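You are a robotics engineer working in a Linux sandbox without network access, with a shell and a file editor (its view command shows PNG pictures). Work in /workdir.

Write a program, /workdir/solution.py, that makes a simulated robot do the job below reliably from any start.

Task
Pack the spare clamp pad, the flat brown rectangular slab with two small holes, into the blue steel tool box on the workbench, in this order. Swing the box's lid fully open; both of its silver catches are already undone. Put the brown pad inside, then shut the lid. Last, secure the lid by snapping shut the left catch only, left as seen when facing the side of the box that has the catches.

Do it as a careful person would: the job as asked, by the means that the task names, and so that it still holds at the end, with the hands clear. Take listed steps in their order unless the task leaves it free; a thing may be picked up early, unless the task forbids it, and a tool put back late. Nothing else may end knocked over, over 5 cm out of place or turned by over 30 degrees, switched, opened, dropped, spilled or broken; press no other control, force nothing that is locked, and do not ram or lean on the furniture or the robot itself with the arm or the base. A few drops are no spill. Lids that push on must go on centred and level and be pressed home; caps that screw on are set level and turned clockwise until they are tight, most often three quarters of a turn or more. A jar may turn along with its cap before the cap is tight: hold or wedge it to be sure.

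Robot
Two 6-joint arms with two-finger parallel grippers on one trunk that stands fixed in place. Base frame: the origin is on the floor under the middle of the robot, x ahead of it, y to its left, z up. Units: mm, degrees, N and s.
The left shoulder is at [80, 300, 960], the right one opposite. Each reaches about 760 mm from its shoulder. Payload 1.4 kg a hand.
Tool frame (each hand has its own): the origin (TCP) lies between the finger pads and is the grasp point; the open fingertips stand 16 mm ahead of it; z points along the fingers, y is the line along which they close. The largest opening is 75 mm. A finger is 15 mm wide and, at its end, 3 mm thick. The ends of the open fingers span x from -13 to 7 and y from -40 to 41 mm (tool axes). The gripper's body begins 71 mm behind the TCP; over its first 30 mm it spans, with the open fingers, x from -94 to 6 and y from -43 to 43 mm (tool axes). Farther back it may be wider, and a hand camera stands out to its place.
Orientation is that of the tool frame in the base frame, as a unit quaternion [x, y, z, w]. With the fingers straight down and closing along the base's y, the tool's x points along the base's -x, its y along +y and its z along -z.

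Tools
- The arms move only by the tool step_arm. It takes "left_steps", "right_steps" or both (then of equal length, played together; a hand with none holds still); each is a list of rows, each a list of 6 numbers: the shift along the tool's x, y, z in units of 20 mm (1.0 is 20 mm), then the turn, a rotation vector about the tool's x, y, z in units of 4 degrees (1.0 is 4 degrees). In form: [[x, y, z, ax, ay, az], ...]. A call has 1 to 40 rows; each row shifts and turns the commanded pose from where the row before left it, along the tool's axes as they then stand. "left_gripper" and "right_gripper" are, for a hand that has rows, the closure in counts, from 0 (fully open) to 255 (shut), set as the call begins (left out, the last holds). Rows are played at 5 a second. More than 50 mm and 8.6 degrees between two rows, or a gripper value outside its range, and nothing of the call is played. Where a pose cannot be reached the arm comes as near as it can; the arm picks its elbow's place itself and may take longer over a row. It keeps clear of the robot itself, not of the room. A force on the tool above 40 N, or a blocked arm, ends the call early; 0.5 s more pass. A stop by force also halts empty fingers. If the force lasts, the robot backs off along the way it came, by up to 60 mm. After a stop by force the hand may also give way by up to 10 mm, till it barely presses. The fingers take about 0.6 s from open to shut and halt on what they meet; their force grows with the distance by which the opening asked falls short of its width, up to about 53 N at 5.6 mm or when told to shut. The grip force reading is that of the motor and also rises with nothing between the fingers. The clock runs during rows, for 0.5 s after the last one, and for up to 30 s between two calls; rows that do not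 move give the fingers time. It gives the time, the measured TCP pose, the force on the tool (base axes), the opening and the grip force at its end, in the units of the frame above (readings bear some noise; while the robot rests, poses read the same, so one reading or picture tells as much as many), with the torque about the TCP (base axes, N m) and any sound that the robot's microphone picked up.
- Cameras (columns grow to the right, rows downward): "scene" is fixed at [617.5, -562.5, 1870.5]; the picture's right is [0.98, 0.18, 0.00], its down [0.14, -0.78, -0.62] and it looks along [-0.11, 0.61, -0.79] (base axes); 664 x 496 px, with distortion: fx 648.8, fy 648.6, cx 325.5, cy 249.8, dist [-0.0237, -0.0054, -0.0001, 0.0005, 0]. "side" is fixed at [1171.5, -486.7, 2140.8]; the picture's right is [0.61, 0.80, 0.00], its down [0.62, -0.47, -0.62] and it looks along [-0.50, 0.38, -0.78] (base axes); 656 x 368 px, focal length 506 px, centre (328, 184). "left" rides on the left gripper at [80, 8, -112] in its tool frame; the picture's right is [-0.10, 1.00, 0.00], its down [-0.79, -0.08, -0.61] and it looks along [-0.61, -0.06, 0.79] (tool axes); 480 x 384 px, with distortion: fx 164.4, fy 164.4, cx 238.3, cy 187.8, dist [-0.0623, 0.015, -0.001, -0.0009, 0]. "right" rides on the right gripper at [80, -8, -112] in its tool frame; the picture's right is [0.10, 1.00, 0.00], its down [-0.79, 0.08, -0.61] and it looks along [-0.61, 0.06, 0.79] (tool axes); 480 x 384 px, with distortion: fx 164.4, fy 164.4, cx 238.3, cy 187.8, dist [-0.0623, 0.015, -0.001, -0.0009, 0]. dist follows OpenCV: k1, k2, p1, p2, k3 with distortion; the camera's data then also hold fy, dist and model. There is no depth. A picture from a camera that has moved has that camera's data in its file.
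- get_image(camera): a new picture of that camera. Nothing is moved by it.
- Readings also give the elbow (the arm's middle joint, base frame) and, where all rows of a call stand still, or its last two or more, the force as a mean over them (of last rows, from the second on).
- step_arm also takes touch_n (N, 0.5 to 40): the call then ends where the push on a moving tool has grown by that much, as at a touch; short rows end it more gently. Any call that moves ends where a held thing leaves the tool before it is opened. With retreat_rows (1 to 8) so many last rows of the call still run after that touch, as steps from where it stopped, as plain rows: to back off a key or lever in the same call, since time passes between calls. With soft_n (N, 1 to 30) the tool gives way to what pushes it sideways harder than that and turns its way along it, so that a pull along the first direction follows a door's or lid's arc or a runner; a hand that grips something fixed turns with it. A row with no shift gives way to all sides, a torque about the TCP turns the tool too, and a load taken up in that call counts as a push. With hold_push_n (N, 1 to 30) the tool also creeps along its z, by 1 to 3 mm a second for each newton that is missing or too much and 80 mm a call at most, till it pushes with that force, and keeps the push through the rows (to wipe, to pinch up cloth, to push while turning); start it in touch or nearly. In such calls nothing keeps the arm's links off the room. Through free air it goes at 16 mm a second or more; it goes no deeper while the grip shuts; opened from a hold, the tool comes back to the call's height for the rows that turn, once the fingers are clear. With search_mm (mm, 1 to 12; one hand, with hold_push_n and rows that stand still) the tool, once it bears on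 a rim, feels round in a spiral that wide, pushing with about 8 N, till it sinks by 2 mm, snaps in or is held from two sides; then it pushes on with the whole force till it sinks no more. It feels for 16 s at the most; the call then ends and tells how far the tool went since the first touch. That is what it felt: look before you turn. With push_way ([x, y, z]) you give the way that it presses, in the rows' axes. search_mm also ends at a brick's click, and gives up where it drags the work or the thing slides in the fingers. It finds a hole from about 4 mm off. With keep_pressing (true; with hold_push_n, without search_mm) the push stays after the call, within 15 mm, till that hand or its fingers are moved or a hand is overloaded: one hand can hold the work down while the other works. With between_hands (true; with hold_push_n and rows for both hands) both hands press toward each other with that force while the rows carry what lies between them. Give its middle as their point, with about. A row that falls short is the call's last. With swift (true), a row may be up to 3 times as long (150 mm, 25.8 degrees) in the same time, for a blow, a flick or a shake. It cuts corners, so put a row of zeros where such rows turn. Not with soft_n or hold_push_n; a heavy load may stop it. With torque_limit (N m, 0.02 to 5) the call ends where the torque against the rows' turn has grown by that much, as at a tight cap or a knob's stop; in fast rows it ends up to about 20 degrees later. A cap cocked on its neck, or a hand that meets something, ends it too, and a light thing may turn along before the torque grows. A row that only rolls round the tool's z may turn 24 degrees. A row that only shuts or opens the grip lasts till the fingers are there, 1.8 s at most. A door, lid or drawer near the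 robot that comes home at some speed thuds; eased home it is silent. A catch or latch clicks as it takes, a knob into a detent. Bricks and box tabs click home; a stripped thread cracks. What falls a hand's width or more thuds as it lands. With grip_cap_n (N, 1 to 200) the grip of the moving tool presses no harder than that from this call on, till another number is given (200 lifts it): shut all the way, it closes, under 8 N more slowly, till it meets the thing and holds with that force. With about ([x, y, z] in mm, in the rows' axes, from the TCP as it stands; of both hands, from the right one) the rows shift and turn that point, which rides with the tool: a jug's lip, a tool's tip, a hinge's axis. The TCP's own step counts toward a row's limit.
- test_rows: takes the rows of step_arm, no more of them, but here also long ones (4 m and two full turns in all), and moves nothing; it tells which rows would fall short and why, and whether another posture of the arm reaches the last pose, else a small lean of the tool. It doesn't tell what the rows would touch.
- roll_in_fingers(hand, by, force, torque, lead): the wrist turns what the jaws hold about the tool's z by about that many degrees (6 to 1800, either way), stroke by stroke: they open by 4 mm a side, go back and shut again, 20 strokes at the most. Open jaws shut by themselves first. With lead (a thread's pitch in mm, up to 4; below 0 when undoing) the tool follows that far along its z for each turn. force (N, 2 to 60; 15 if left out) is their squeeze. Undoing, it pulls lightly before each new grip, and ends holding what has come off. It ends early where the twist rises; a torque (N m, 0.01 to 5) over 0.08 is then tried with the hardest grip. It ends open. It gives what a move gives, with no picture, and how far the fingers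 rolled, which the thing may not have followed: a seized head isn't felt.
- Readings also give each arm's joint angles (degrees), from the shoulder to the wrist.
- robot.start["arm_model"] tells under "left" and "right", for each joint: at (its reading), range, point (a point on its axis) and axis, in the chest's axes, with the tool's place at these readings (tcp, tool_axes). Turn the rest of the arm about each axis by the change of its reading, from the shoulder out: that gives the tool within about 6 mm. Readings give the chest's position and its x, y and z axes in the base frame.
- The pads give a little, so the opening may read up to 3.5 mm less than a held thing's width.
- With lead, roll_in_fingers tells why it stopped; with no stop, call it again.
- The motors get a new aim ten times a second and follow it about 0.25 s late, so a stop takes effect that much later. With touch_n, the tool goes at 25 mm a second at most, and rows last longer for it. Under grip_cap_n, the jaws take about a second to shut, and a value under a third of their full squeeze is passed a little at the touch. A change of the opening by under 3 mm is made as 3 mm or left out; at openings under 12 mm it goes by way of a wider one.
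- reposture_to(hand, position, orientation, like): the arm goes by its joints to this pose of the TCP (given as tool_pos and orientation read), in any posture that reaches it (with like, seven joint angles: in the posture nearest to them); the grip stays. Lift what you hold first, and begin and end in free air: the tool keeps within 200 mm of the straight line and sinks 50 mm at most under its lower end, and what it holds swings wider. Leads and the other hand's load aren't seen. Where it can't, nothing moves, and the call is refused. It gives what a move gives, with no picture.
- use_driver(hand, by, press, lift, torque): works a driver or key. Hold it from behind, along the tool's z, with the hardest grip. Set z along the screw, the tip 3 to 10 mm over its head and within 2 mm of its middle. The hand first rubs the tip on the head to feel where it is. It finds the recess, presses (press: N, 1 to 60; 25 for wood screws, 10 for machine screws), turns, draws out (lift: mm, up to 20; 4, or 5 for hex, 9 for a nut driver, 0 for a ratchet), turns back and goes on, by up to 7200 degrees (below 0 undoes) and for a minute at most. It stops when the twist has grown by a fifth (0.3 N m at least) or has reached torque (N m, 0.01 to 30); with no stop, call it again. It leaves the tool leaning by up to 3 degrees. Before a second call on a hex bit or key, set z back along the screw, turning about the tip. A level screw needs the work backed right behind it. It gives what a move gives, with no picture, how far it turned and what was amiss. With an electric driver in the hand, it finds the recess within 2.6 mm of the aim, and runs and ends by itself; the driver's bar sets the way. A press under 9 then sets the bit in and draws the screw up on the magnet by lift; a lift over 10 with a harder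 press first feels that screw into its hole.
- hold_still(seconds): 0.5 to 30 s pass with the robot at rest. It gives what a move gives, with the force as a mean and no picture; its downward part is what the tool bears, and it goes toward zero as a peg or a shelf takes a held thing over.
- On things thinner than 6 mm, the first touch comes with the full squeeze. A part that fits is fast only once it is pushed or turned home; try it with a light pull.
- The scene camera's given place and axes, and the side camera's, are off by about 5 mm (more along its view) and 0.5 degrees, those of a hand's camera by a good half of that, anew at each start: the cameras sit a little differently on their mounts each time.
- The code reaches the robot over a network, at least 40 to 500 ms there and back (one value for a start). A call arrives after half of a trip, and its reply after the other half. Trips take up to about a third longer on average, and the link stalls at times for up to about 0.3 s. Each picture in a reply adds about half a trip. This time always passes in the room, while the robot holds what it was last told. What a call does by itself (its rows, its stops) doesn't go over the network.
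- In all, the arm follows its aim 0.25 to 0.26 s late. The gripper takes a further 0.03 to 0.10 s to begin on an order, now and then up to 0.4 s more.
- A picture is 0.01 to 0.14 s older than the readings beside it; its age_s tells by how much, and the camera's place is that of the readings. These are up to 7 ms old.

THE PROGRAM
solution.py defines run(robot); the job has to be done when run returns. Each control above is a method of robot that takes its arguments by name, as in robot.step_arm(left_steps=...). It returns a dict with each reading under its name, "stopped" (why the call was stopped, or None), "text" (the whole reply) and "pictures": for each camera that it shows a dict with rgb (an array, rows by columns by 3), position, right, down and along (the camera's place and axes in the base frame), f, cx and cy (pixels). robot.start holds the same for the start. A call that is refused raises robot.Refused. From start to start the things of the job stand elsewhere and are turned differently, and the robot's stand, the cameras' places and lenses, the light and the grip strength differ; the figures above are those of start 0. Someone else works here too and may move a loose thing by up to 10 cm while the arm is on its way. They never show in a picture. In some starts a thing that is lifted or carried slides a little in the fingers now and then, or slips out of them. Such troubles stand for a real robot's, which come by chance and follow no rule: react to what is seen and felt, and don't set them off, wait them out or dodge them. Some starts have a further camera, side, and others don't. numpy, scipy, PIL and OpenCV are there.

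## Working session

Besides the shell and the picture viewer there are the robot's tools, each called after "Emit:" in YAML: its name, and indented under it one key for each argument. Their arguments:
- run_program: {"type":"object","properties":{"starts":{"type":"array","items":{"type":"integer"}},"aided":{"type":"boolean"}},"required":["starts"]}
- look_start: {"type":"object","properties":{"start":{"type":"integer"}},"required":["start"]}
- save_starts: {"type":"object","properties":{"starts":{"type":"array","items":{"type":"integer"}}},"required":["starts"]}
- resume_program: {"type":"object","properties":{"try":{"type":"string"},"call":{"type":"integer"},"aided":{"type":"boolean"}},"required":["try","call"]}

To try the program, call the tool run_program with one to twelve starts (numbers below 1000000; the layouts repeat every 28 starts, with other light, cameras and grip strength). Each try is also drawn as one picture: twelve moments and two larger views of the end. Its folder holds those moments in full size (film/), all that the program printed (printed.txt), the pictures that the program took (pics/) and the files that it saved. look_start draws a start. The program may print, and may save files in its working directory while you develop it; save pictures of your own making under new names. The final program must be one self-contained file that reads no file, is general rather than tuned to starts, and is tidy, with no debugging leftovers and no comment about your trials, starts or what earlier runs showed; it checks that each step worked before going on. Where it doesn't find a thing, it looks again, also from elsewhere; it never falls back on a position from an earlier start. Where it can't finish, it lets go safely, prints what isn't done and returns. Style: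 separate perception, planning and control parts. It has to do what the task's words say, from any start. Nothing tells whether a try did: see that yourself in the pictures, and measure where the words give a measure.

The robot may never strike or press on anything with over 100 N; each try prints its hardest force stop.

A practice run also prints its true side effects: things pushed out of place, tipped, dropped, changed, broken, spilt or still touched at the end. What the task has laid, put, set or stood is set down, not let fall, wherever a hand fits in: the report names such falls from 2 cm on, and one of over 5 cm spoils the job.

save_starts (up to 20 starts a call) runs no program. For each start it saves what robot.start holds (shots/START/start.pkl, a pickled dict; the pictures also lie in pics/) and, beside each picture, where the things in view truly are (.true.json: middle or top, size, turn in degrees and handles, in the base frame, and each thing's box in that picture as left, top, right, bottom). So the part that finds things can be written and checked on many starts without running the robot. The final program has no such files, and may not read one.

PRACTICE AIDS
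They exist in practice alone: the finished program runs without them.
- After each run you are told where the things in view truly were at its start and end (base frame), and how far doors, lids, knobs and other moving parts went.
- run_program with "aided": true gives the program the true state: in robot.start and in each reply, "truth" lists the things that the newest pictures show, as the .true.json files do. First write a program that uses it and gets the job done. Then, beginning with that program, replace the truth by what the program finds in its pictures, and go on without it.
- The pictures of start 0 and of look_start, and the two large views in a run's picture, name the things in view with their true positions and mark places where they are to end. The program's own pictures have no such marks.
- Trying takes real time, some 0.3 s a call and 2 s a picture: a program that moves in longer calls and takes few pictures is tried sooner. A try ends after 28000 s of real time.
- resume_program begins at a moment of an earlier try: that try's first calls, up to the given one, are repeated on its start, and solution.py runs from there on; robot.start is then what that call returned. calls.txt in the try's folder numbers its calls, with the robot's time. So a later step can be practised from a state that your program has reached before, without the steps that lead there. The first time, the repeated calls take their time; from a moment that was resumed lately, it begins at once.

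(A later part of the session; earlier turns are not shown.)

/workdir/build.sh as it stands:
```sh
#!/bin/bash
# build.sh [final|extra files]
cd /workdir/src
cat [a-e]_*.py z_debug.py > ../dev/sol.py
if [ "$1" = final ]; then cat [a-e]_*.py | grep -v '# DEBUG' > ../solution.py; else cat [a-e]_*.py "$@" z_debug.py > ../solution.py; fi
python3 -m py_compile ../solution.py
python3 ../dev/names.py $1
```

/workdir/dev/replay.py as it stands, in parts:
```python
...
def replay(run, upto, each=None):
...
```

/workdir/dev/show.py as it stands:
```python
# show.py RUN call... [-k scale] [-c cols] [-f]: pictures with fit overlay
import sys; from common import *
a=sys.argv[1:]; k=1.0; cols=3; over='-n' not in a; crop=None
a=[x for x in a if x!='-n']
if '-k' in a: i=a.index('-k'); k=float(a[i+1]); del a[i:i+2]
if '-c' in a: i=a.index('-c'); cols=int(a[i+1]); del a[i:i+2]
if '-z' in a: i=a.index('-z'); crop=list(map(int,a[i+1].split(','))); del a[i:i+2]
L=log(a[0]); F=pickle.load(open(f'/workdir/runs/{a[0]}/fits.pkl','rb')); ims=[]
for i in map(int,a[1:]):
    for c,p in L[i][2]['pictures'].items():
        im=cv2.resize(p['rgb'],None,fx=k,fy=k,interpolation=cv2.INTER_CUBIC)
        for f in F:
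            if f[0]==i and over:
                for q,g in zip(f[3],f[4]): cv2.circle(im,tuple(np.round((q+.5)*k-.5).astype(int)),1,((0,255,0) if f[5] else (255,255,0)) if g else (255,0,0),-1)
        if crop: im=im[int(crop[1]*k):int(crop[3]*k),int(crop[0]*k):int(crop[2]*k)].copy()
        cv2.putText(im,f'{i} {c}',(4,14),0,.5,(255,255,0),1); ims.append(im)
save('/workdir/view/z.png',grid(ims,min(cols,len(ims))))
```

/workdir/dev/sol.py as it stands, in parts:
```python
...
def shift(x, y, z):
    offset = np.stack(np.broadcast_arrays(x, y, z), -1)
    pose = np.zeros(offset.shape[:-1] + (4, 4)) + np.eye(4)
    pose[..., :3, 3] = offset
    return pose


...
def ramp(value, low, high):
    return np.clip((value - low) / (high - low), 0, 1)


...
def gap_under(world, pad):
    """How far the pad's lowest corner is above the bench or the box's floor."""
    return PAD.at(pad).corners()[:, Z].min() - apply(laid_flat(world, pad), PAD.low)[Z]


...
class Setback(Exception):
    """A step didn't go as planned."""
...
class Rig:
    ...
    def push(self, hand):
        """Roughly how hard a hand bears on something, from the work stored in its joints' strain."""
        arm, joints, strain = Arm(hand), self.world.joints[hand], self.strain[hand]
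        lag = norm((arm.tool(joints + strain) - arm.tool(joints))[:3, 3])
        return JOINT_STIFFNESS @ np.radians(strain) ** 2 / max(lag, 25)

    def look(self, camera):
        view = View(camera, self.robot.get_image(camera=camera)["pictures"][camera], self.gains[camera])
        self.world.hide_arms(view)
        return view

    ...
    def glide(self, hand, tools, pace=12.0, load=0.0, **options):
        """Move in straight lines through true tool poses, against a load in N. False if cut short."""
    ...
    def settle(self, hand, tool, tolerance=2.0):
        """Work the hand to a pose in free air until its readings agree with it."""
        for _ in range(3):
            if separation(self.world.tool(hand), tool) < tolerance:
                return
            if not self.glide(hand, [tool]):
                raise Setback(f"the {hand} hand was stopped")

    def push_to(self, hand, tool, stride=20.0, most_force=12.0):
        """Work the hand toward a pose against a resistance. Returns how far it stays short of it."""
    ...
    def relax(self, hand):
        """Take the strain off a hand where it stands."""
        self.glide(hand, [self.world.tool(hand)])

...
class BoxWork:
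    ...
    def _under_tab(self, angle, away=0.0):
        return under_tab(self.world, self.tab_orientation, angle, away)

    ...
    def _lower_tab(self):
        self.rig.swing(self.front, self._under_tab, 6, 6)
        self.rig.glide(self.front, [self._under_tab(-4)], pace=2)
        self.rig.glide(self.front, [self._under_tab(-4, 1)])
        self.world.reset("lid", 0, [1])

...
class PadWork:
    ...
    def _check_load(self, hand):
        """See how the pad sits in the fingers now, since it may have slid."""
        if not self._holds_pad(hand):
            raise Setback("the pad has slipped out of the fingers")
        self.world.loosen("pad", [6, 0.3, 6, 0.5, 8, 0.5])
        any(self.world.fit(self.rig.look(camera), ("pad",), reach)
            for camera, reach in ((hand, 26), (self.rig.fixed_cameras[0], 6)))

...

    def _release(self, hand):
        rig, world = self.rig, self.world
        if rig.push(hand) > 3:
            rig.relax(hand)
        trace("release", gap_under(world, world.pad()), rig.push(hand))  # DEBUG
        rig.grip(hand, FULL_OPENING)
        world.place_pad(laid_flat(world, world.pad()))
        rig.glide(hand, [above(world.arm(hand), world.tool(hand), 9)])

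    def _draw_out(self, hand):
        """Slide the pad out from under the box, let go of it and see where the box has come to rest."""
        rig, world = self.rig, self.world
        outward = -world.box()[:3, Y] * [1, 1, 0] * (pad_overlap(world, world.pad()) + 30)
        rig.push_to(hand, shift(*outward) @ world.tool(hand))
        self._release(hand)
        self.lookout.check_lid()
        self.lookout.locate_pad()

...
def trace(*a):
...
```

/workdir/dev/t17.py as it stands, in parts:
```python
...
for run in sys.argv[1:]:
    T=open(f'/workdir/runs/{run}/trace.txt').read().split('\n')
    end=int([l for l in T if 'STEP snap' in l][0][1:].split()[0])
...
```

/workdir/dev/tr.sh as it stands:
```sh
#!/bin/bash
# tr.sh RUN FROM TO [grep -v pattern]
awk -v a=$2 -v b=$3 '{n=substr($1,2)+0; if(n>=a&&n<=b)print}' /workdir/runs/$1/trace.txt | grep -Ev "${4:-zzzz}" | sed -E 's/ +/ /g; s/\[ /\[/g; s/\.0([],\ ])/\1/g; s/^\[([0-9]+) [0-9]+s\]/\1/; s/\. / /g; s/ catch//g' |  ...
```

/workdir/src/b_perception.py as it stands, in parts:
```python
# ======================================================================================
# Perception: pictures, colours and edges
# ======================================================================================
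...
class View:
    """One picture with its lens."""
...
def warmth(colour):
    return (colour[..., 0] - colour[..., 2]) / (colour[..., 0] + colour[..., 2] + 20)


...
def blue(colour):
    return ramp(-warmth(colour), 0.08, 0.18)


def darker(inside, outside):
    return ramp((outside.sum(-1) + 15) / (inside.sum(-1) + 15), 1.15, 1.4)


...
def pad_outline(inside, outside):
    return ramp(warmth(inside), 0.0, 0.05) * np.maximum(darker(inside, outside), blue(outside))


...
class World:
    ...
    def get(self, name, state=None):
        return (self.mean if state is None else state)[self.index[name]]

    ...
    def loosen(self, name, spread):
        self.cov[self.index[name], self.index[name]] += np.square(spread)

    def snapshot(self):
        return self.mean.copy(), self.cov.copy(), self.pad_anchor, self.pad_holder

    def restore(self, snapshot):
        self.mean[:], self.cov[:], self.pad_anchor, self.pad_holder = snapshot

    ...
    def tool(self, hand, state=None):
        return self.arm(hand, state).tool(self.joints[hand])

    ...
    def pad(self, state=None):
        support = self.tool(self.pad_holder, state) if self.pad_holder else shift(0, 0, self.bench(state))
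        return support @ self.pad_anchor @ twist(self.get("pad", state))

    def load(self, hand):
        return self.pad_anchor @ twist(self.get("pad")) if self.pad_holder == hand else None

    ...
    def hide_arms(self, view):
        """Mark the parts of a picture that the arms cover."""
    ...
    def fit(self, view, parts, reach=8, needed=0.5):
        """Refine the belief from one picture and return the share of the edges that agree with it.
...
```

Emit:
run_program:
  starts: [66,67,68,69,70,71]

```text
start 66: the program ran to its end; ended at 264 s after 121 calls; force stops 0; side effects: none; picture: runs/018_start66/film.png
truly, at the start (base frame, mm): tool box lid middle [605.0, 88.0, 1051.0], turned to -0.0 degrees (shut 0.0, open 100.0); spare clamp pad middle [520.0, -228.0, 909.0], turned 118.0 degrees; tool box middle [605.0, 91.0, 962.0], turned 0.0 degrees; tool box left catch middle [464.0, -15.0, 984.0], turned to 80.0 degrees (shut 0.0, open 80.0); washer middle [490.0, -310.0, 901.0], turned -90.0 degrees; washer middle [490.0, -345.0, 901.0], turned -90.0 degrees; washer middle [490.0, -380.0, 901.0], turned -90.0 degrees; washer middle [525.0, -310.0, 901.0], turned -90.0 degrees; washer middle [525.0, -345.0, 901.0], turned -90.0 degrees; right workbench drawer middle [598.0, -199.0, 778.0], slid to 0.0 (shut 0.0, open 415.0); marker pen middle [620.0, 450.0, 909.0], turned -82.0 degrees; left workbench drawer middle [598.0, 459.0, 778.0], slid to 0.0 (shut 0.0, open 415.0); bolt middle [670.0, -310.0, 909.0], turned -98.0 degrees; bolt middle [702.0, -310.0, 909.0], turned -92.0 degrees; measuring jug middle [650.0, -470.0, 972.0], turned 110.0 degrees; sponge middle [730.0, 330.0, 916.0]
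truly, at the end (base frame, mm): tool box lid middle [605.0, 88.0, 1051.0], turned to -0.0 degrees (shut 0.0, open 100.0); spare clamp pad middle [575.0, 89.0, 912.0], turned -159.0 degrees; tool box middle [605.0, 92.0, 962.0], turned 0.0 degrees; tool box left catch middle [485.0, -15.0, 1019.0], turned to 0.0 degrees (shut 0.0, open 80.0); washer middle [490.0, -380.0, 901.0], turned -90.0 degrees; washer middle [490.0, -345.0, 901.0], turned -90.0 degrees; washer middle [490.0, -310.0, 901.0], turned -90.0 degrees; washer middle [525.0, -345.0, 901.0], turned -90.0 degrees; washer middle [525.0, -310.0, 901.0], turned -90.0 degrees; marker pen middle [620.0, 450.0, 909.0], turned -82.0 degrees; measuring jug middle [650.0, -470.0, 972.0], turned 110.0 degrees; bolt middle [670.0, -310.0, 909.0], turned -98.0 degrees; left workbench drawer middle [598.0, 459.0, 778.0], slid to 0.0 (shut 0.0, open 415.0); bolt middle [702.0, -310.0, 909.0], turned -92.0 degrees; inspection stamp middle [730.0, 530.0, 939.0], turned -90.0 degrees
truly, parts that move: tool box lid turns from 0 (shut) to 100 (open) degrees: -0 at the start, -0 to 100 on the way, -0 at the end; tool box left catch turns from 0 (shut) to 80 (open) degrees: 80 at the start, -0 to 80 on the way, 0 at the end; right workbench drawer slides from 0 (shut) to 415 (open) mm: 0 at the start, 0 to 0 on the way, 0 at the end; left workbench drawer slides from 0 (shut) to 415 (open) mm: 0 at the start, 0 to 0 on the way, 0 at the end; parts scale tare button slides from 0 (shut) to 2 (open) mm: -0 at the start, -0 to -0 on the way, -0 at the end; tool box right catch turns from 0 (shut) to 80 (open) degrees: 80 at the start, 80 to 80 on the way, 80 at the end
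Done.

start 67: the program ran to its end; ended at 271 s after 124 calls; force stops 0; side effects: none; picture: runs/018_start67/film.png
truly, at the start (base frame, mm): tool box lid middle [655.0, 38.0, 1051.0], turned to -0.0 degrees (shut 0.0, open 100.0); spare clamp pad middle [613.0, -180.0, 909.0], turned -109.0 degrees; tool box middle [655.0, 41.0, 962.0], turned 0.0 degrees; tool box left catch middle [514.0, -65.0, 984.0], turned to 80.0 degrees (shut 0.0, open 80.0); washer middle [540.0, -360.0, 901.0], turned -90.0 degrees; washer middle [540.0, -395.0, 901.0], turned -90.0 degrees; washer middle [575.0, -360.0, 901.0], turned -90.0 degrees; washer middle [540.0, -430.0, 901.0], turned -90.0 degrees; washer middle [575.0, -395.0, 901.0], turned -90.0 degrees; right workbench drawer middle [648.0, -249.0, 778.0], slid to 0.0 (shut 0.0, open 415.0); marker pen middle [670.0, 400.0, 909.0], turned -82.0 degrees; left workbench drawer middle [648.0, 409.0, 778.0], slid to 0.0 (shut 0.0, open 415.0); bolt middle [720.0, -360.0, 909.0], turned -98.0 degrees; bolt middle [752.0, -360.0, 909.0], turned -92.0 degrees; parts scale tare button middle [574.0, 625.0, 919.0], slid to -0.0 (shut 0.0, open 2.0); sponge middle [780.0, 280.0, 916.0]
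truly, at the end (base frame, mm): tool box lid middle [655.0, 38.0, 1051.0], turned to -0.0 degrees (shut 0.0, open 100.0); spare clamp pad middle [646.0, 46.0, 912.0], turned -160.0 degrees; tool box middle [655.0, 42.0, 962.0], turned 0.0 degrees; tool box left catch middle [535.0, -65.0, 1019.0], turned to 0.0 degrees (shut 0.0, open 80.0); washer middle [540.0, -395.0, 901.0], turned -90.0 degrees; washer middle [540.0, -430.0, 901.0], turned -90.0 degrees; washer middle [540.0, -360.0, 901.0], turned -90.0 degrees; washer middle [575.0, -395.0, 901.0], turned -90.0 degrees; washer middle [575.0, -360.0, 901.0], turned -90.0 degrees; parts scale tare button middle [574.0, 625.0, 919.0], slid to -0.0 (shut 0.0, open 2.0); marker pen middle [670.0, 400.0, 909.0], turned -82.0 degrees; measuring jug middle [700.0, -520.0, 972.0], turned 110.0 degrees; bolt middle [720.0, -360.0, 909.0], turned -98.0 degrees; left workbench drawer middle [648.0, 409.0, 778.0], slid to 0.0 (shut 0.0, open 415.0)
truly, parts that move: tool box lid turns from 0 (shut) to 100 (open) degrees: -0 at the start, -0 to 100 on the way, -0 at the end; tool box left catch turns from 0 (shut) to 80 (open) degrees: 80 at the start, -0 to 80 on the way, 0 at the end; right workbench drawer slides from 0 (shut) to 415 (open) mm: 0 at the start, 0 to 0 on the way, 0 at the end; left workbench drawer slides from 0 (shut) to 415 (open) mm: 0 at the start, 0 to 0 on the way, 0 at the end; parts scale tare button slides from 0 (shut) to 2 (open) mm: -0 at the start, -0 to -0 on the way, -0 at the end; tool box right catch turns from 0 (shut) to 80 (open) degrees: 80 at the start, 80 to 80 on the way, 80 at the end
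Done.

start 68: the program ran to its end; ended at 259 s after 118 calls; force stops 0; side effects: none; picture: runs/018_start68/film.png
truly, at the start (base frame, mm): tool box lid middle [605.0, 88.0, 1051.0], turned to -0.0 degrees (shut 0.0, open 100.0); spare clamp pad middle [540.0, -194.0, 909.0], turned 88.0 degrees; tool box middle [605.0, 91.0, 962.0], turned 0.0 degrees; tool box left catch middle [464.0, -15.0, 984.0], turned to 80.0 degrees (shut 0.0, open 80.0); washer middle [490.0, -310.0, 901.0], turned -90.0 degrees; washer middle [490.0, -345.0, 901.0], turned -90.0 degrees; washer middle [490.0, -380.0, 901.0], turned -90.0 degrees; washer middle [525.0, -310.0, 901.0], turned -90.0 degrees; washer middle [525.0, -345.0, 901.0], turned -90.0 degrees; right workbench drawer middle [598.0, -199.0, 778.0], slid to 0.0 (shut 0.0, open 415.0); marker pen middle [620.0, 450.0, 909.0], turned -82.0 degrees; left workbench drawer middle [598.0, 459.0, 778.0], slid to 0.0 (shut 0.0, open 415.0); bolt middle [670.0, -310.0, 909.0], turned -98.0 degrees; bolt middle [702.0, -310.0, 909.0], turned -92.0 degrees; measuring jug middle [650.0, -470.0, 972.0], turned 110.0 degrees; sponge middle [730.0, 330.0, 916.0]
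truly, at the end (base frame, mm): tool box lid middle [605.0, 88.0, 1051.0], turned to -0.0 degrees (shut 0.0, open 100.0); spare clamp pad middle [595.0, 92.0, 912.0], turned 18.0 degrees; tool box middle [605.0, 92.0, 962.0], turned 0.0 degrees; tool box left catch middle [485.0, -15.0, 1019.0], turned to 0.0 degrees (shut 0.0, open 80.0); washer middle [490.0, -380.0, 901.0], turned -90.0 degrees; washer middle [490.0, -345.0, 901.0], turned -90.0 degrees; washer middle [490.0, -310.0, 901.0], turned -90.0 degrees; washer middle [525.0, -345.0, 901.0], turned -90.0 degrees; washer middle [525.0, -310.0, 901.0], turned -90.0 degrees; measuring jug middle [650.0, -470.0, 972.0], turned 110.0 degrees; marker pen middle [620.0, 450.0, 909.0], turned -82.0 degrees; bolt middle [670.0, -310.0, 909.0], turned -98.0 degrees; bolt middle [702.0, -310.0, 909.0], turned -92.0 degrees; left workbench drawer middle [598.0, 459.0, 778.0], slid to 0.0 (shut 0.0, open 415.0); sponge middle [730.0, 330.0, 916.0]; bolt middle [734.0, -310.0, 909.0], turned -86.0 degrees
truly, parts that move: tool box lid turns from 0 (shut) to 100 (open) degrees: -0 at the start, -0 to 100 on the way, -0 at the end; tool box left catch turns from 0 (shut) to 80 (open) degrees: 80 at the start, -0 to 80 on the way, 0 at the end; right workbench drawer slides from 0 (shut) to 415 (open) mm: 0 at the start, 0 to 0 on the way, 0 at the end; left workbench drawer slides from 0 (shut) to 415 (open) mm: 0 at the start, 0 to 0 on the way, 0 at the end; parts scale tare button slides from 0 (shut) to 2 (open) mm: -0 at the start, -0 to -0 on the way, -0 at the end; tool box right catch turns from 0 (shut) to 80 (open) degrees: 80 at the start, 80 to 80 on the way, 80 at the end
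Done.

start 69: the program ran to its end; ended at 303 s after 128 calls; force stops 0; side effects: none; picture: runs/018_start69/film.png
truly, at the start (base frame, mm): tool box lid middle [655.0, 138.0, 1051.0], turned to -0.0 degrees (shut 0.0, open 100.0); spare clamp pad middle [606.0, -76.0, 909.0], turned 6.0 degrees; tool box middle [655.0, 141.0, 962.0], turned 0.0 degrees; tool box left catch middle [514.0, 35.0, 984.0], turned to 80.0 degrees (shut 0.0, open 80.0); washer middle [575.0, -260.0, 901.0], turned -90.0 degrees; right workbench drawer middle [648.0, -149.0, 778.0], slid to 0.0 (shut 0.0, open 415.0); bolt middle [720.0, -260.0, 909.0], turned -98.0 degrees; measuring jug middle [700.0, -420.0, 972.0], turned 110.0 degrees; bolt middle [752.0, -260.0, 909.0], turned -92.0 degrees; bolt middle [784.0, -260.0, 909.0], turned -86.0 degrees; left workbench drawer middle [648.0, 509.0, 778.0], slid to 0.0 (shut 0.0, open 415.0); marker pen middle [670.0, 500.0, 909.0], turned -82.0 degrees; bolt middle [816.0, -260.0, 909.0], turned -80.0 degrees
truly, at the end (base frame, mm): tool box lid middle [655.0, 138.0, 1051.0], turned to -0.0 degrees (shut 0.0, open 100.0); spare clamp pad middle [656.0, 138.0, 912.0], turned -1.0 degrees; tool box middle [655.0, 142.0, 962.0], turned 0.0 degrees; tool box left catch middle [535.0, 35.0, 1019.0], turned to 0.0 degrees (shut 0.0, open 80.0); washer middle [540.0, -330.0, 901.0], turned -90.0 degrees; washer middle [540.0, -295.0, 901.0], turned -90.0 degrees; washer middle [540.0, -260.0, 901.0], turned -90.0 degrees; washer middle [575.0, -295.0, 901.0], turned -90.0 degrees; washer middle [575.0, -260.0, 901.0], turned -90.0 degrees; measuring jug middle [700.0, -420.0, 972.0], turned 110.0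 degrees; marker pen middle [670.0, 500.0, 909.0], turned -82.0 degrees
truly, parts that move: tool box lid turns from 0 (shut) to 100 (open) degrees: -0 at the start, -0 to 100 on the way, -0 at the end; tool box left catch turns from 0 (shut) to 80 (open) degrees: 80 at the start, -0 to 80 on the way, 0 at the end; right workbench drawer slides from 0 (shut) to 415 (open) mm: 0 at the start, 0 to 0 on the way, 0 at the end; left workbench drawer slides from 0 (shut) to 415 (open) mm: 0 at the start, 0 to 0 on the way, 0 at the end; parts scale tare button slides from 0 (shut) to 2 (open) mm: -0 at the start, -0 to -0 on the way, -0 at the end; tool box right catch turns from 0 (shut) to 80 (open) degrees: 80 at the start, 80 to 80 on the way, 80 at the end
Done.

start 70: the program ran to its end; ended at 289 s after 126 calls; force stops 0; side effects: none; picture: runs/018_start70/film.png
truly, at the start (base frame, mm): tool box lid middle [605.0, 88.0, 1051.0], turned to -0.0 degrees (shut 0.0, open 100.0); spare clamp pad middle [479.0, -203.0, 909.0], turned -124.0 degrees; tool box middle [605.0, 91.0, 962.0], turned 0.0 degrees; tool box left catch middle [464.0, -15.0, 984.0], turned to 80.0 degrees (shut 0.0, open 80.0); washer middle [490.0, -310.0, 901.0], turned -90.0 degrees; washer middle [490.0, -345.0, 901.0], turned -90.0 degrees; washer middle [490.0, -380.0, 901.0], turned -90.0 degrees; washer middle [525.0, -310.0, 901.0], turned -90.0 degrees; washer middle [525.0, -345.0, 901.0], turned -90.0 degrees; right workbench drawer middle [598.0, -199.0, 778.0], slid to 0.0 (shut 0.0, open 415.0); marker pen middle [620.0, 450.0, 909.0], turned -82.0 degrees; left workbench drawer middle [598.0, 459.0, 778.0], slid to 0.0 (shut 0.0, open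 415.0); bolt middle [670.0, -310.0, 909.0], turned -98.0 degrees; bolt middle [702.0, -310.0, 909.0], turned -92.0 degrees; measuring jug middle [650.0, -470.0, 972.0], turned 110.0 degrees; sponge middle [730.0, 330.0, 916.0]
truly, at the end (base frame, mm): tool box lid middle [605.0, 88.0, 1051.0], turned to -0.0 degrees (shut 0.0, open 100.0); spare clamp pad middle [597.0, 99.0, 912.0], turned -159.0 degrees; tool box middle [605.0, 91.0, 962.0], turned 0.0 degrees; tool box left catch middle [485.0, -15.0, 1019.0], turned to 0.0 degrees (shut 0.0, open 80.0); washer middle [490.0, -380.0, 901.0], turned -90.0 degrees; washer middle [490.0, -345.0, 901.0], turned -90.0 degrees; washer middle [490.0, -310.0, 901.0], turned -90.0 degrees; washer middle [525.0, -345.0, 901.0], turned -90.0 degrees; washer middle [525.0, -310.0, 901.0], turned -90.0 degrees; marker pen middle [620.0, 450.0, 909.0], turned -82.0 degrees; measuring jug middle [650.0, -470.0, 972.0], turned 110.0 degrees; parts scale tare button middle [524.0, 675.0, 919.0], slid to -0.0 (shut 0.0, open 2.0); bolt middle [670.0, -310.0, 909.0], turned -98.0 degrees; left workbench drawer middle [598.0, 459.0, 778.0], slid to 0.0 (shut 0.0, open 415.0); bolt middle [702.0, -310.0, 909.0], turned -92.0 degrees; sponge middle [730.0, 330.0, 916.0]
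truly, parts that move: tool box lid turns from 0 (shut) to 100 (open) degrees: -0 at the start, -0 to 100 on the way, -0 at the end; tool box left catch turns from 0 (shut) to 80 (open) degrees: 80 at the start, 0 to 80 on the way, 0 at the end; right workbench drawer slides from 0 (shut) to 415 (open) mm: 0 at the start, 0 to 0 on the way, 0 at the end; left workbench drawer slides from 0 (shut) to 415 (open) mm: 0 at the start, 0 to 0 on the way, 0 at the end; parts scale tare button slides from 0 (shut) to 2 (open) mm: -0 at the start, -0 to -0 on the way, -0 at the end; tool box right catch turns from 0 (shut) to 80 (open) degrees: 80 at the start, 80 to 80 on the way, 80 at the end
Done.

start 71: the program ran to its end; ended at 285 s after 124 calls; force stops 0; side effects: none; picture: runs/018_start71/film.png
truly, at the start (base frame, mm): tool box lid middle [655.0, 38.0, 1051.0], turned to -0.0 degrees (shut 0.0, open 100.0); spare clamp pad middle [614.0, -207.0, 909.0], turned -151.0 degrees; tool box middle [655.0, 41.0, 962.0], turned 0.0 degrees; tool box left catch middle [514.0, -65.0, 984.0], turned to 80.0 degrees (shut 0.0, open 80.0); washer middle [540.0, -360.0, 901.0], turned -90.0 degrees; washer middle [540.0, -395.0, 901.0], turned -90.0 degrees; washer middle [575.0, -360.0, 901.0], turned -90.0 degrees; washer middle [540.0, -430.0, 901.0], turned -90.0 degrees; washer middle [575.0, -395.0, 901.0], turned -90.0 degrees; right workbench drawer middle [648.0, -249.0, 778.0], slid to 0.0 (shut 0.0, open 415.0); marker pen middle [670.0, 400.0, 909.0], turned -82.0 degrees; left workbench drawer middle [648.0, 409.0, 778.0], slid to 0.0 (shut 0.0, open 415.0); bolt middle [720.0, -360.0, 909.0], turned -98.0 degrees; bolt middle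 [752.0, -360.0, 909.0], turned -92.0 degrees; sponge middle [780.0, 280.0, 916.0]; measuring jug middle [700.0, -520.0, 972.0], turned 110.0 degrees
truly, at the end (base frame, mm): tool box lid middle [655.0, 38.0, 1051.0], turned to -0.0 degrees (shut 0.0, open 100.0); spare clamp pad middle [647.0, 46.0, 912.0], turned -158.0 degrees; tool box middle [655.0, 42.0, 962.0], turned 0.0 degrees; tool box left catch middle [535.0, -65.0, 1019.0], turned to 0.0 degrees (shut 0.0, open 80.0); washer middle [540.0, -395.0, 901.0], turned -90.0 degrees; washer middle [540.0, -430.0, 901.0], turned -90.0 degrees; washer middle [540.0, -360.0, 901.0], turned -90.0 degrees; washer middle [575.0, -395.0, 901.0], turned -90.0 degrees; washer middle [575.0, -360.0, 901.0], turned -90.0 degrees; marker pen middle [670.0, 400.0, 909.0], turned -82.0 degrees; measuring jug middle [700.0, -520.0, 972.0], turned 110.0 degrees; bolt middle [720.0, -360.0, 909.0], turned -98.0 degrees; left workbench drawer middle [648.0, 409.0, 778.0], slid to 0.0 (shut 0.0, open 415.0)
truly, parts that move: tool box lid turns from 0 (shut) to 100 (open) degrees: -0 at the start, -0 to 100 on the way, -0 at the end; tool box left catch turns from 0 (shut) to 80 (open) degrees: 80 at the start, -0 to 80 on the way, 0 at the end; right workbench drawer slides from 0 (shut) to 415 (open) mm: 0 at the start, 0 to 0 on the way, 0 at the end; left workbench drawer slides from 0 (shut) to 415 (open) mm: 0 at the start, 0 to 0 on the way, 0 at the end; parts scale tare button slides from 0 (shut) to 2 (open) mm: -0 at the start, -0 to -0 on the way, -0 at the end; tool box right catch turns from 0 (shut) to 80 (open) degrees: 80 at the start, 80 to 80 on the way, 80 at the end
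Done.
```

```bash
cd /workdir && cat > dev/rep.sh <<'E'
#!/bin/bash
# one short report per try of a run
for d in /workdir/runs/$1_*; do r=$(basename $d); echo "== $r"
/workdir/dev/tr.sh $r 0 9999 | grep -E "NOTE|SETBACK|release|MOVE" | sed -E 's/ \[-?[0-9].*pad \[([^ ]+ [^ ]+) [^ ]+ ([^ ]+).*/ \1 \2/; s/; the commanded.*//' | cut -c1-110 | tr '\n' '|'; echo
grep -E "\] catch " $d/trace.txt | sed -E 's/^\[[0-9]+ [0-9]+s\] //' | tr '\n' '|'; grep cpu $d/trace.txt
done
E
chmod +x dev/rep.sh; dev/rep.sh 018; for s in 66 69; do awk '/MOVE stow/{f=1} /STEP shut/{f=0} f' runs/018_start$s/trace.txt | grep -E "fit|release" | sed -E 's/ +/ /g' | cut -c1-150; done; cat /tmp/mc0.txt | wc -l; grep NONE /tmp/mc0.txt
```

```text
== 018_start66
36 MOVE stow right 513.9 -225.2 118.7|62 release 2.36 0.00|
catch right 0.00 0.43 4981|[121 264s] cpu 22.36
== 018_start67
41 MOVE stow right 612.3 -185 71.4|66 release 11.95 0.00|
catch right -2.00 0.78 6750|[124 271s] cpu 21.95
== 018_start68
38 MOVE stow right 535.8 -195.5 88.4|60 release 0.92 1.28|92 NOTE None ['heard: thud']|
catch right 2.00 0.41 5004|[118 259s] cpu 23.50
== 018_start69
35 MOVE relay right 601.1 -74.7 5.2|48 release 0.53 0.28|51 MOVE stow left 528.5 -90.6 -29.9|73 release 0.84 1.48|103 NOTE None ['heard: thud']|
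catch right 2.00 0.45 4901|[128 303s] cpu 23.06
== 018_start70
38 MOVE stow right 479.7 -203.8 56.3|64 release 7.28 0.00|
catch right 2.00 0.41 5661|[126 288s] cpu 23.69
== 018_start71
39 MOVE stow right 610.1 -216.1 28.6|63 release 8.17 0.00|
catch right -2.00 0.41 5179|[124 285s] cpu 22.58
[38 95s] fit right pad 96/107 chi 2.26 ok pad [ 514.7 -224.9 911. 118.6 0. 0. ]
[41 98s] fit right pad 155/155 chi 0.60 ok pad [ 515.1 -225.6 911.2 118.5 -0. 0. ]
[45 104s] fit right pad 119/126 chi 0.42 ok pad [ 516.6 -225.9 949.2 119.1 0.2 -4.7] slid [-1.3 -0.1 0.3 -0.1 -0.2 0.6]
[47 111s] fit right pad 120/126 chi 0.08 ok pad [ 537. 65.9 1155.2 -161.4 24.5 -7.4] slid [-1.3 -0.1 0.3 0. -0.2 0.6]
[48 111s] fit right box+lid 67/72 chi 5.69 ok box [598.6 96.2 0.4 -0.1] lid 99.60 bench 902.48
[53 123s] fit right pad 49/126 chi 0.25 REJECTED pad [ 566.2 87.9 938.3 -158.1 6.4 -1.2] slid [-2. -0.2 0.2 -0.2 0. 0.8]
[54 123s] fit scene pad 0/2 chi 0.00 REJECTED pad [ 565.6 87.6 938.3 -158.3 6.1 -1. ] slid [-1.3 -0.1 0.3 0. -0.3 0.6]
[56 126s] fit right pad 26/126 chi 0.00 REJECTED pad [ 567.5 89.1 923.1 -158.8 5.3 -0.5] slid [-1.4 -0.2 0.1 -0. -0.1 0.6]
[57 126s] fit scene pad 0/0 chi 0.00 REJECTED pad [ 567.5 89.1 923.3 -158.8 5.1 -0.5] slid [-1.3 -0.1 0.3 0. -0.3 0.6]
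[59 128s] fit right pad 28/125 chi 0.11 REJECTED pad [ 568.8 89. 922.5 -158.5 5.2 -0.9] slid [-2. -0.2 0. -0.2 -0.5 0.8]
[60 128s] fit scene pad 0/0 chi 0.00 REJECTED pad [ 568.1 88.7 922.7 -158.7 5.4 -0.7] slid [-1.3 -0.1 0.3 0. -0.3 0.6]
[62 132s] release 2.36 0.00
[65 136s] fit right pad 61/64 chi 1.38 ok pad [ 568.6 89.3 914.4 -158.8 0. -0. ]
[54 137s] fit left pad 83/95 chi 0.56 ok pad [526.7 -90.7 912. -29.7 0. -0. ]
[56 140s] fit left pad 111/119 chi 0.38 ok pad [528.3 -89.8 912. -29.6 0. -0. ]
[60 147s] fit left pad 81/91 chi 0.04 ok pad [525.4 -87.3 957.2 -29.6 -2.9 -0.4] slid [ 0.1 0. -0.1 -0.2 0.2 -0. ]
[62 154s] fit left pad 89/91 chi 0.01 ok pad [ 624.8 153.9 1145.9 -4. -21.5 -5.9] slid [ 0.2 0. -0.1 -0.3 0.1 -0.1]
[63 154s] fit left box+lid 91/102 chi 4.10 ok box [650.8 143.8 0.1 -0.1] lid 100.13 bench 902.70
[68 166s] fit left pad 72/93 chi 0.08 ok pad [652.3 138.9 941.9 -0.6 -2.4 -0.6] slid [-0.1 0.1 0.1 -0.1 0.1 0.1]
[70 169s] fit left pad 26/94 chi 0.01 REJECTED pad [649.9 138.4 918.9 -0.5 -0.9 0.2] slid [-0.4 0.1 -0.2 -0.1 0. 0.1]
[71 169s] fit scene pad 0/0 chi 0.00 REJECTED pad [650.2 138.4 919.1 -0.5 -0.8 0.3] slid [-0.1 0.1 0.1 -0.1 0.1 0.1]
[73 172s] fit left pad 54/91 chi 0.02 ok pad [652.6 138.8 916.1 -0.4 -0.5 0.2] slid [ 0.1 0.1 -0.2 -0.2 0.2 0.1]
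[73 172s] release 0.84 1.48
[76 177s] fit left pad 79/81 chi 2.72 ok pad [653.5 139.5 914.4 -0.5 0. -0. ]
120
25 [705.  91.] (739, -104, 23) -47 > nudge r (735, -82, -3) > nudge r (736, -74, -13) > nudge r (739, -62, -18) > nudge r (743, -50, -13) NONE
8 [655. 141.] (683, -8, 0) -23 > nudge r (683, 5, -5) NONE
```

```bash
cd /workdir && dev/tr.sh 018_start67 54 68 'fit scene' | cut -c1-130; dev/tr.sh 018_start71 54 64 'fit scene' | cut -c1-130; cd dev; python3 show.py 018_start66 47 53 56 65 -k 1.2 -c 2
```

```text
54 fit right box+lid 70/76 chi 2.79 ok box [655.2 37.4 -0 -0.1] lid 100.14 bench 901.63
54 stowing 5.06 [-13.4 -0.5 13.4 20.2 -1.1 0.5]
55 step right 22 [645.4 41.5 999.9 -162.3 58.2 176.9] F [-7.9 -5.8 -2.8] open 61.50
55 lag [25 33 -42 35 -33 -13.] [-23 -479 1024 -507 -32 -27.]
56 step right 7 [640.3 37.3 951.2 -160.3 53.3 178.6] F [-3.6 -1.2 -2.9] open 61.50
56 lag [-25 -33 42 -35 -33 -13.] [-1 -122 121 -152 42 6.]
57 step right 4 [642.8 38.4 949.2 -160.4 54.2 178.7] F [-0.1 0.3 -3.1] open 61.50
57 lag [-25 -33 42 -35 33 11.] [-8 -83 -58 72 3 7.]
58 step right 4 [643.5 37.9 964.7 -160.9 55.3 178.1] F [8.5 5.5 -1.1] open 61.50
58 lag [-25 -33 -42 35 33 13.] [3 -7 72 -15 14 5.]
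59 fit right pad 50/95 chi 0.61 ok pad [643.9 38.4 956.2 20.4 -8.4 1.2] slid [0.1 0.2 0.3 0.2 -0 -0.1]
60 step right 10 [644 38 934.3 -160.2 53.3 179.2] F [-9.8 -6.1 -3.9] open 61.50
60 lag [-13 33 42 -35 33 13.] [-4 61 38 39 -13 4.]
61 fit right pad 14/94 chi 0.05 REJECTED pad [643.8 38.3 925.6 20.2 -6.5 0.7] slid [-0.2 0.3 0.1 0.2 -0.2 -0.2]
63 step right 5 [643 37.3 929.6 -160.2 52.4 179.2] F [-12.6 -7.6 -3.5] open 61.50
63 lag [-24 33 42 35 -6 13.] [4 -13 132 -67 12 -2.]
64 fit right pad 16/94 chi 0.03 REJECTED pad [643.6 37.8 921 20.4 -5.6 0.8] slid [0.7 0.3 0.2 0.3 -0.1 -0 ]
66 step right 5 [644.9 37.9 941.1 -160.3 53.3 179 ] F [-6.8 -4.3 -3.5] open 61.50
66 lag [-24 33 42 35 -6 13.] [2 -20 242 -125 -7 8.]
66 release 11.95 0.00
67 step right 4 [648.7 40.6 939.8 -160.5 54.4 178.6] F [10.5 6.5 1.9] open 74.50
68 step right 12 [644 38.2 1054.7 -165.6 65 172.9] F [-3.5 -2.9 -1.9] open 74.50
68 lag [-22 -33 -42 35 -12 13.] [-3 222 -283 253 -21 -19.]
54 fit right pad 46/93 chi 0.32 REJECTED pad [640.9 35.4 952.3 21.1 -9.2 1 ] slid [0.6 0.1 -2.1 -0.2 -0.7 0.1]
56 step right 10 [639.8 32.8 933 -160.3 53.5 178.6] F [2.5 2 0.4] open 61.60
56 lag [-25 33 42 -35 -0 13.] [7 109 -49 80 -22 -5.]
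57 fit right pad 24/93 chi 0.17 REJECTED pad [641.3 33.6 923.7 20.7 -7.7 0.7] slid [-0 0.1 -2.1 -0.1 -0.8 -0 ]
59 step right 5 [639 34.4 932.3 -159.3 52.8 179.1] F [2.3 1.3 1.2] open 61.60
59 lag [-5 33 -42 35 -33 -1.] [-4 -41 270 -155 8 37.]
60 fit right pad 23/93 chi 0.13 REJECTED pad [641.4 35.5 923.1 21.4 -7 0.5] slid [1 0.1 -2.1 -0.1 -0.8 0.1]
62 step right 5 [641.6 34.2 932.8 -160 54.1 178.6] F [6.1 3.8 2.9] open 61.60
62 lag [-17 -33 42 -35 -8 13.] [6 100 -75 176 -5 22.]
63 step right 6 [641.4 33.4 936.5 -160.3 54.5 178.5] F [-4.6 -2.9 -4.1] open 61.60
63 lag [-17 -33 42 -35 -8 13.] [1 78 -90 47 -20 -10.]
63 release 8.17 0.00
64 step right 4 [644 35.1 944.8 -160.5 55.6 178.3] F [-0.5 0 -0.5] open 74.50
```

View /workdir/view/z.png

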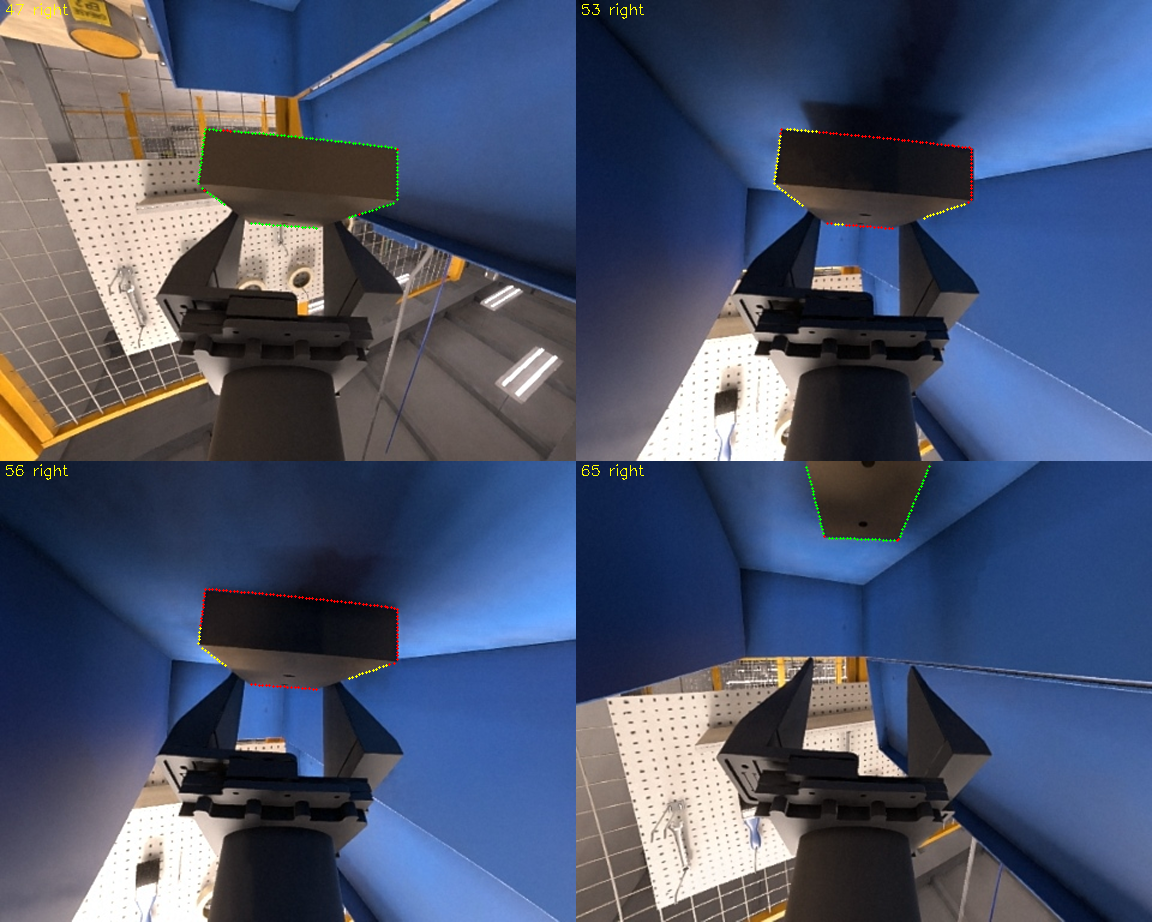

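```bash
cd /workdir && python3 - <<'E'
p='src/e_job.py'; s=open(p).read()
s=s.replace("[self._under_tab(-4)], pace=2)","[self._under_tab(-4)], pace=1)")
a=s.index("        for _ in range(3):\n            self._check_load(hand)"); b=s.index("    def _release(")
s=s[:a]+'''        for allowed in 2, 5, 10:
            self._check_load(hand)
            rig.glide(hand, [shift(0, 0, -4 - gap_under(world, tool @ world.load(hand))) @ tool], 6, bearing=True)
            if gap_under(world, world.pad()) < allowed:
                break
        else:
            raise Setback("the pad didn't come down")
        self._release(hand)

'''+s[b:]
s=s.replace("if rig.push(hand) > 3:\n            rig.relax","if rig.push(hand) > 7:\n            rig.relax")
s=s.replace("""        rig.push_to(hand, shift(*outward) @ world.tool(hand))
""","""        rig.push_to(hand, shift(*outward) @ world.tool(hand))
        rig.relax(hand)
""")
open(p,'w').write(s)
p='src/b_perception.py'; s=open(p).read()
s=s.replace('''    return ramp(warmth(inside), 0.0, 0.05) * np.maximum(darker(inside, outside), blue(outside))
''','''    """In the blue light within the box, the brown looks black."""
    against_paint = ramp(warmth(inside), -0.16, -0.1) * ramp(warmth(inside) - warmth(outside), 0.1, 0.2) * blue(outside)
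    return np.maximum(ramp(warmth(inside), 0.0, 0.05) * darker(inside, outside), against_paint)
''')
open(p,'w').write(s)
E
./build.sh; awk '{n=gsub(/>/,">"); c[n]++} END{for(k in c)print k,c[k]}' /tmp/mc0.txt; awk '{n=gsub(/>/,">"); if(n>3)print}' /tmp/mc0.txt | cut -c1-230
cd dev; cat > t19.py <<'E'
# in-hand fits with the present judge, on replayed runs
from replay import *
import sol
for run in sys.argv[1:]:
    T=open(f'/workdir/runs/{run}/trace.txt').read().split('\n')
    end=int([l for l in T if 'STEP shut' in l][0][1:].split()[0])
    def each(i,S,rig,L):
        w=rig.world; h=w.pad_holder
        if h and L[i][0]=='get_image' and h in L[i][2]['pictures']:
            v=S.View(h,L[i][2]['pictures'][h],rig.gains[h]); w.hide_arms(v)
            old=S.pad_outline; S.pad_outline=sol.pad_outline; kept=w.snapshot(); out=[]
            for d in ([0]*6,[5,0,4,0,8,0],[-5,0,-4,0,-8,0],[0,0,0,0,12,0]):
                w.mean[w.index['pad']]+=d; w.loosen("pad", [6, 0.3, 6, 0.5, 8, 0.5])
                out+=['%.2f'%w.fit(v,("pad",),26),w.get('pad')[[0,2,4]]]; w.restore(kept)
            S.pad_outline=old; print(run,i,*out)
    replay(run,end,each)
E
(python3 t19.py 018_start66 018_start67 > /tmp/a.txt & python3 t19.py 018_start69 018_start71 > /tmp/b.txt; wait; cat /tmp/a.txt /tmp/b.txt)
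```

```text
1 73
2 42
3 3
4 1
6 1
11 [655.  41.] (669, -122, -83) -4 > nudge r (674, -121, -73) > nudge r (669, -122, -83) > nudge r (674, -121, -73) > nudge r (669, -122, -83) > nudge r (674, -121, -73) > nudge r (669, -122, -83)
25 [705.  91.] (739, -104, 23) -47 > nudge r (735, -82, -3) > nudge r (736, -74, -13) > nudge r (739, -62, -18) > nudge r (743, -50, -13) NONE
018_start66 45 0.94 [-1.4  0.3 -0.2] 0.94 [-1.3  0.4 -0.2] 0.94 [-1.4  0.2 -0.2] 0.94 [-1.4  0.3 -0.2]
018_start66 47 0.94 [-1.3  0.3 -0.2] 0.94 [-1.2  0.4 -0.2] 0.94 [-1.4  0.2 -0.3] 0.94 [-1.3  0.3 -0.2]
018_start66 48 0.94 [-1.3  0.3 -0.3] 0.94 [-1.2  0.3 -0.3] 0.94 [-1.4  0.2 -0.3] 0.94 [-1.3  0.3 -0.3]
018_start66 53 0.75 [-1.3  0.3 -0.2] 0.75 [-1.3  0.3 -0.2] 0.75 [-1.4  0.2 -0.2] 0.75 [-1.3  0.3 -0.2]
018_start66 56 0.77 [-1.3  0.2 -0.1] 0.76 [-1.3  0.3 -0.1] 0.76 [-1.3  0.2 -0.2] 0.77 [-1.3  0.2 -0.1]
018_start66 59 0.78 [-1.3  0.4 -0.4] 0.78 [-1.3  0.4 -0.4] 0.78 [-1.3  0.4 -0.4] 0.78 [-1.3  0.4 -0.4]
018_start67 51 0.94 [0.  0.4 0.1] 0.00 [5.  4.4 8.1] 0.94 [-0.1  0.3  0.1] 0.95 [0.  0.4 0.1]
018_start67 53 0.94 [-0.1 -3.3  3.8] 0.00 [ 4.9  0.8 11.7] 0.94 [-0.2 -3.4  3.8] 0.94 [-0.1 -3.3  3.8]
018_start67 54 0.96 [-0.1  0.2  0.2] 0.00 [ 4.8  0.8 11.8] 0.97 [-0.1  0.1  0.2] 0.96 [-0.2 -3.4  4. ]
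018_start67 59 0.94 [-0.2  0.5  0.1] 0.00 [5.1 4.3 8. ] 0.94 [-0.3  0.4  0.1] 0.94 [-0.2  0.4  0.1]
018_start67 61 0.60 [-0.3  0.1 -0.1] 0.00 [5.1 4.3 8. ] 0.59 [-0.3  0.1 -0. ] 0.00 [ 0.1  0.3 12. ]
018_start67 64 0.85 [-0.2  0.3  0.1] 0.00 [5.1 4.3 8. ] 0.84 [-0.3  0.3  0.1] 0.00 [ 0.1  0.3 12. ]
018_start69 43 1.00 [1.8 0.6 0.2] 1.00 [1.9 0.7 0.2] 1.00 [1.7 0.6 0.2] 1.00 [1.8 0.6 0.2]
018_start69 46 0.94 [1.8 0.9 0. ] 0.96 [1.9 1.  0. ] 0.94 [1.7 0.8 0. ] 0.94 [1.8 0.9 0. ]
018_start69 48 1.00 [1.7 0.8 0.1] 1.00 [1.8 0.9 0.1] 1.00 [1.6 0.7 0.1] 1.00 [1.7 0.8 0.1]
018_start69 60 0.89 [ 0.1 -0.1  0.2] 0.89 [ 0.2 -0.1  0.2] 0.89 [ 0.  -0.2  0.2] 0.89 [ 0.1 -0.2  0.2]
018_start69 62 0.98 [ 0.2 -0.1  0.1] 0.98 [ 0.3 -0.1  0.1] 0.98 [ 0.1 -0.2  0.1] 0.98 [ 0.2 -0.1  0.1]
018_start69 63 0.98 [ 0.  -0.1  0.2] 0.98 [0.1 0.  0.1] 0.98 [-0.1 -0.1  0.2] 0.98 [ 0.  -0.1  0.2]
018_start69 68 0.98 [-0.2  0.1  0.1] 0.98 [-0.1  0.2  0.1] 0.98 [-0.3  0.   0.1] 0.98 [-0.2  0.1  0.2]
018_start69 70 0.90 [-0.7 -0.6 -0. ] 0.78 [24.1  3.5 13. ] 0.89 [-0.8 -0.6 -0. ] 0.89 [-0.7 -0.6 -0. ]
018_start69 73 0.95 [-0.1 -0.1  0.3] 0.95 [ 0.  -0.1  0.3] 0.96 [-0.2 -0.2  0.3] 0.97 [-0.1 -0.2  0.3]
018_start71 47 1.00 [ 0.5  0.6 -0.1] 0.00 [5.4 4.6 7.9] 1.00 [ 0.4  0.5 -0.1] 1.00 [ 0.4  0.6 -0.1]
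018_start71 49 0.95 [ 0.2 -2.9  3.5] 0.95 [ 0.3 -2.9  3.5] 0.95 [ 0.1 -3.   3.5] 0.95 [ 0.3 -3.   3.5]
018_start71 50 0.92 [ 0.2 -3.   3.6] 0.91 [ 0.3 -3.   3.6] 0.92 [ 0.1 -3.1  3.6] 0.92 [ 0.2 -3.1  3.6]
018_start71 54 0.95 [ 0.4 -2.1 -0.6] 0.00 [ 5.1  1.1 11.6] 0.95 [ 0.3 -2.1 -0.6] 0.00 [ 0.1 -2.9 15.6]
018_start71 57 0.84 [ 0.3 -2.1 -0.7] 0.54 [34.1 -7.5 13.3] 0.85 [ 0.3 -2.1 -0.7] 0.00 [ 0.1 -2.9 15.6]
018_start71 60 0.88 [ 0.4 -2.1 -0.7] 0.00 [ 5.1  1.1 11.6] 0.88 [ 0.3 -2.1 -0.6] 0.00 [ 0.1 -2.9 15.6]
```

```bash
cd /workdir && grep -H "ok pad.*slid" runs/0{09,1[0-8]}_*/trace.txt | sed -E 's/runs\/([^/]*)\/trace.txt:\[([0-9]+).*slid \[/\1 \2 /; s/\]//' | awk '{if($3*$3+$5*$5+$7*$7>9)print}'; cd dev;  python3 show.py 018_start67 51 53 61 64 -k 1.2 -c 2
```

```text
010_start7 55  1.5 -0.  -8.7  0.2 -1.9 -0.4
011_start0 67 -0.7  0.1 -2.3 -0.1  2.8 -0.2
016_start4 54 -0.7  0.  -1.2  0.2 -2.8 -0.1
017_start61 50  3.3 -0.4 -2.   0.1  2.5 -0.1
017_start65 67  0.3  0.  -3.5 -0.3  3.8  0.1
018_start67 53 -0.1  0.2 -3.2  0.2  3.7 -0.1
018_start68 46 -2.8 -0.1 -1.2 -0.1  1.6 -0.1
018_start68 48 -3.  -0.1  0.1 -0.1  0.2 -0.2
018_start70 56 -3.4  0.2  0.3  0.1  0.9 -0.2
018_start70 59 -2.4  0.2  1.7  0.1  1.6 -0.2
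018_start70 62 -2.3  0.2  3.5  0.2  1.5 -0.1
018_start71 49  0.2  0.1 -2.9 -0.2  3.5  0.1
```

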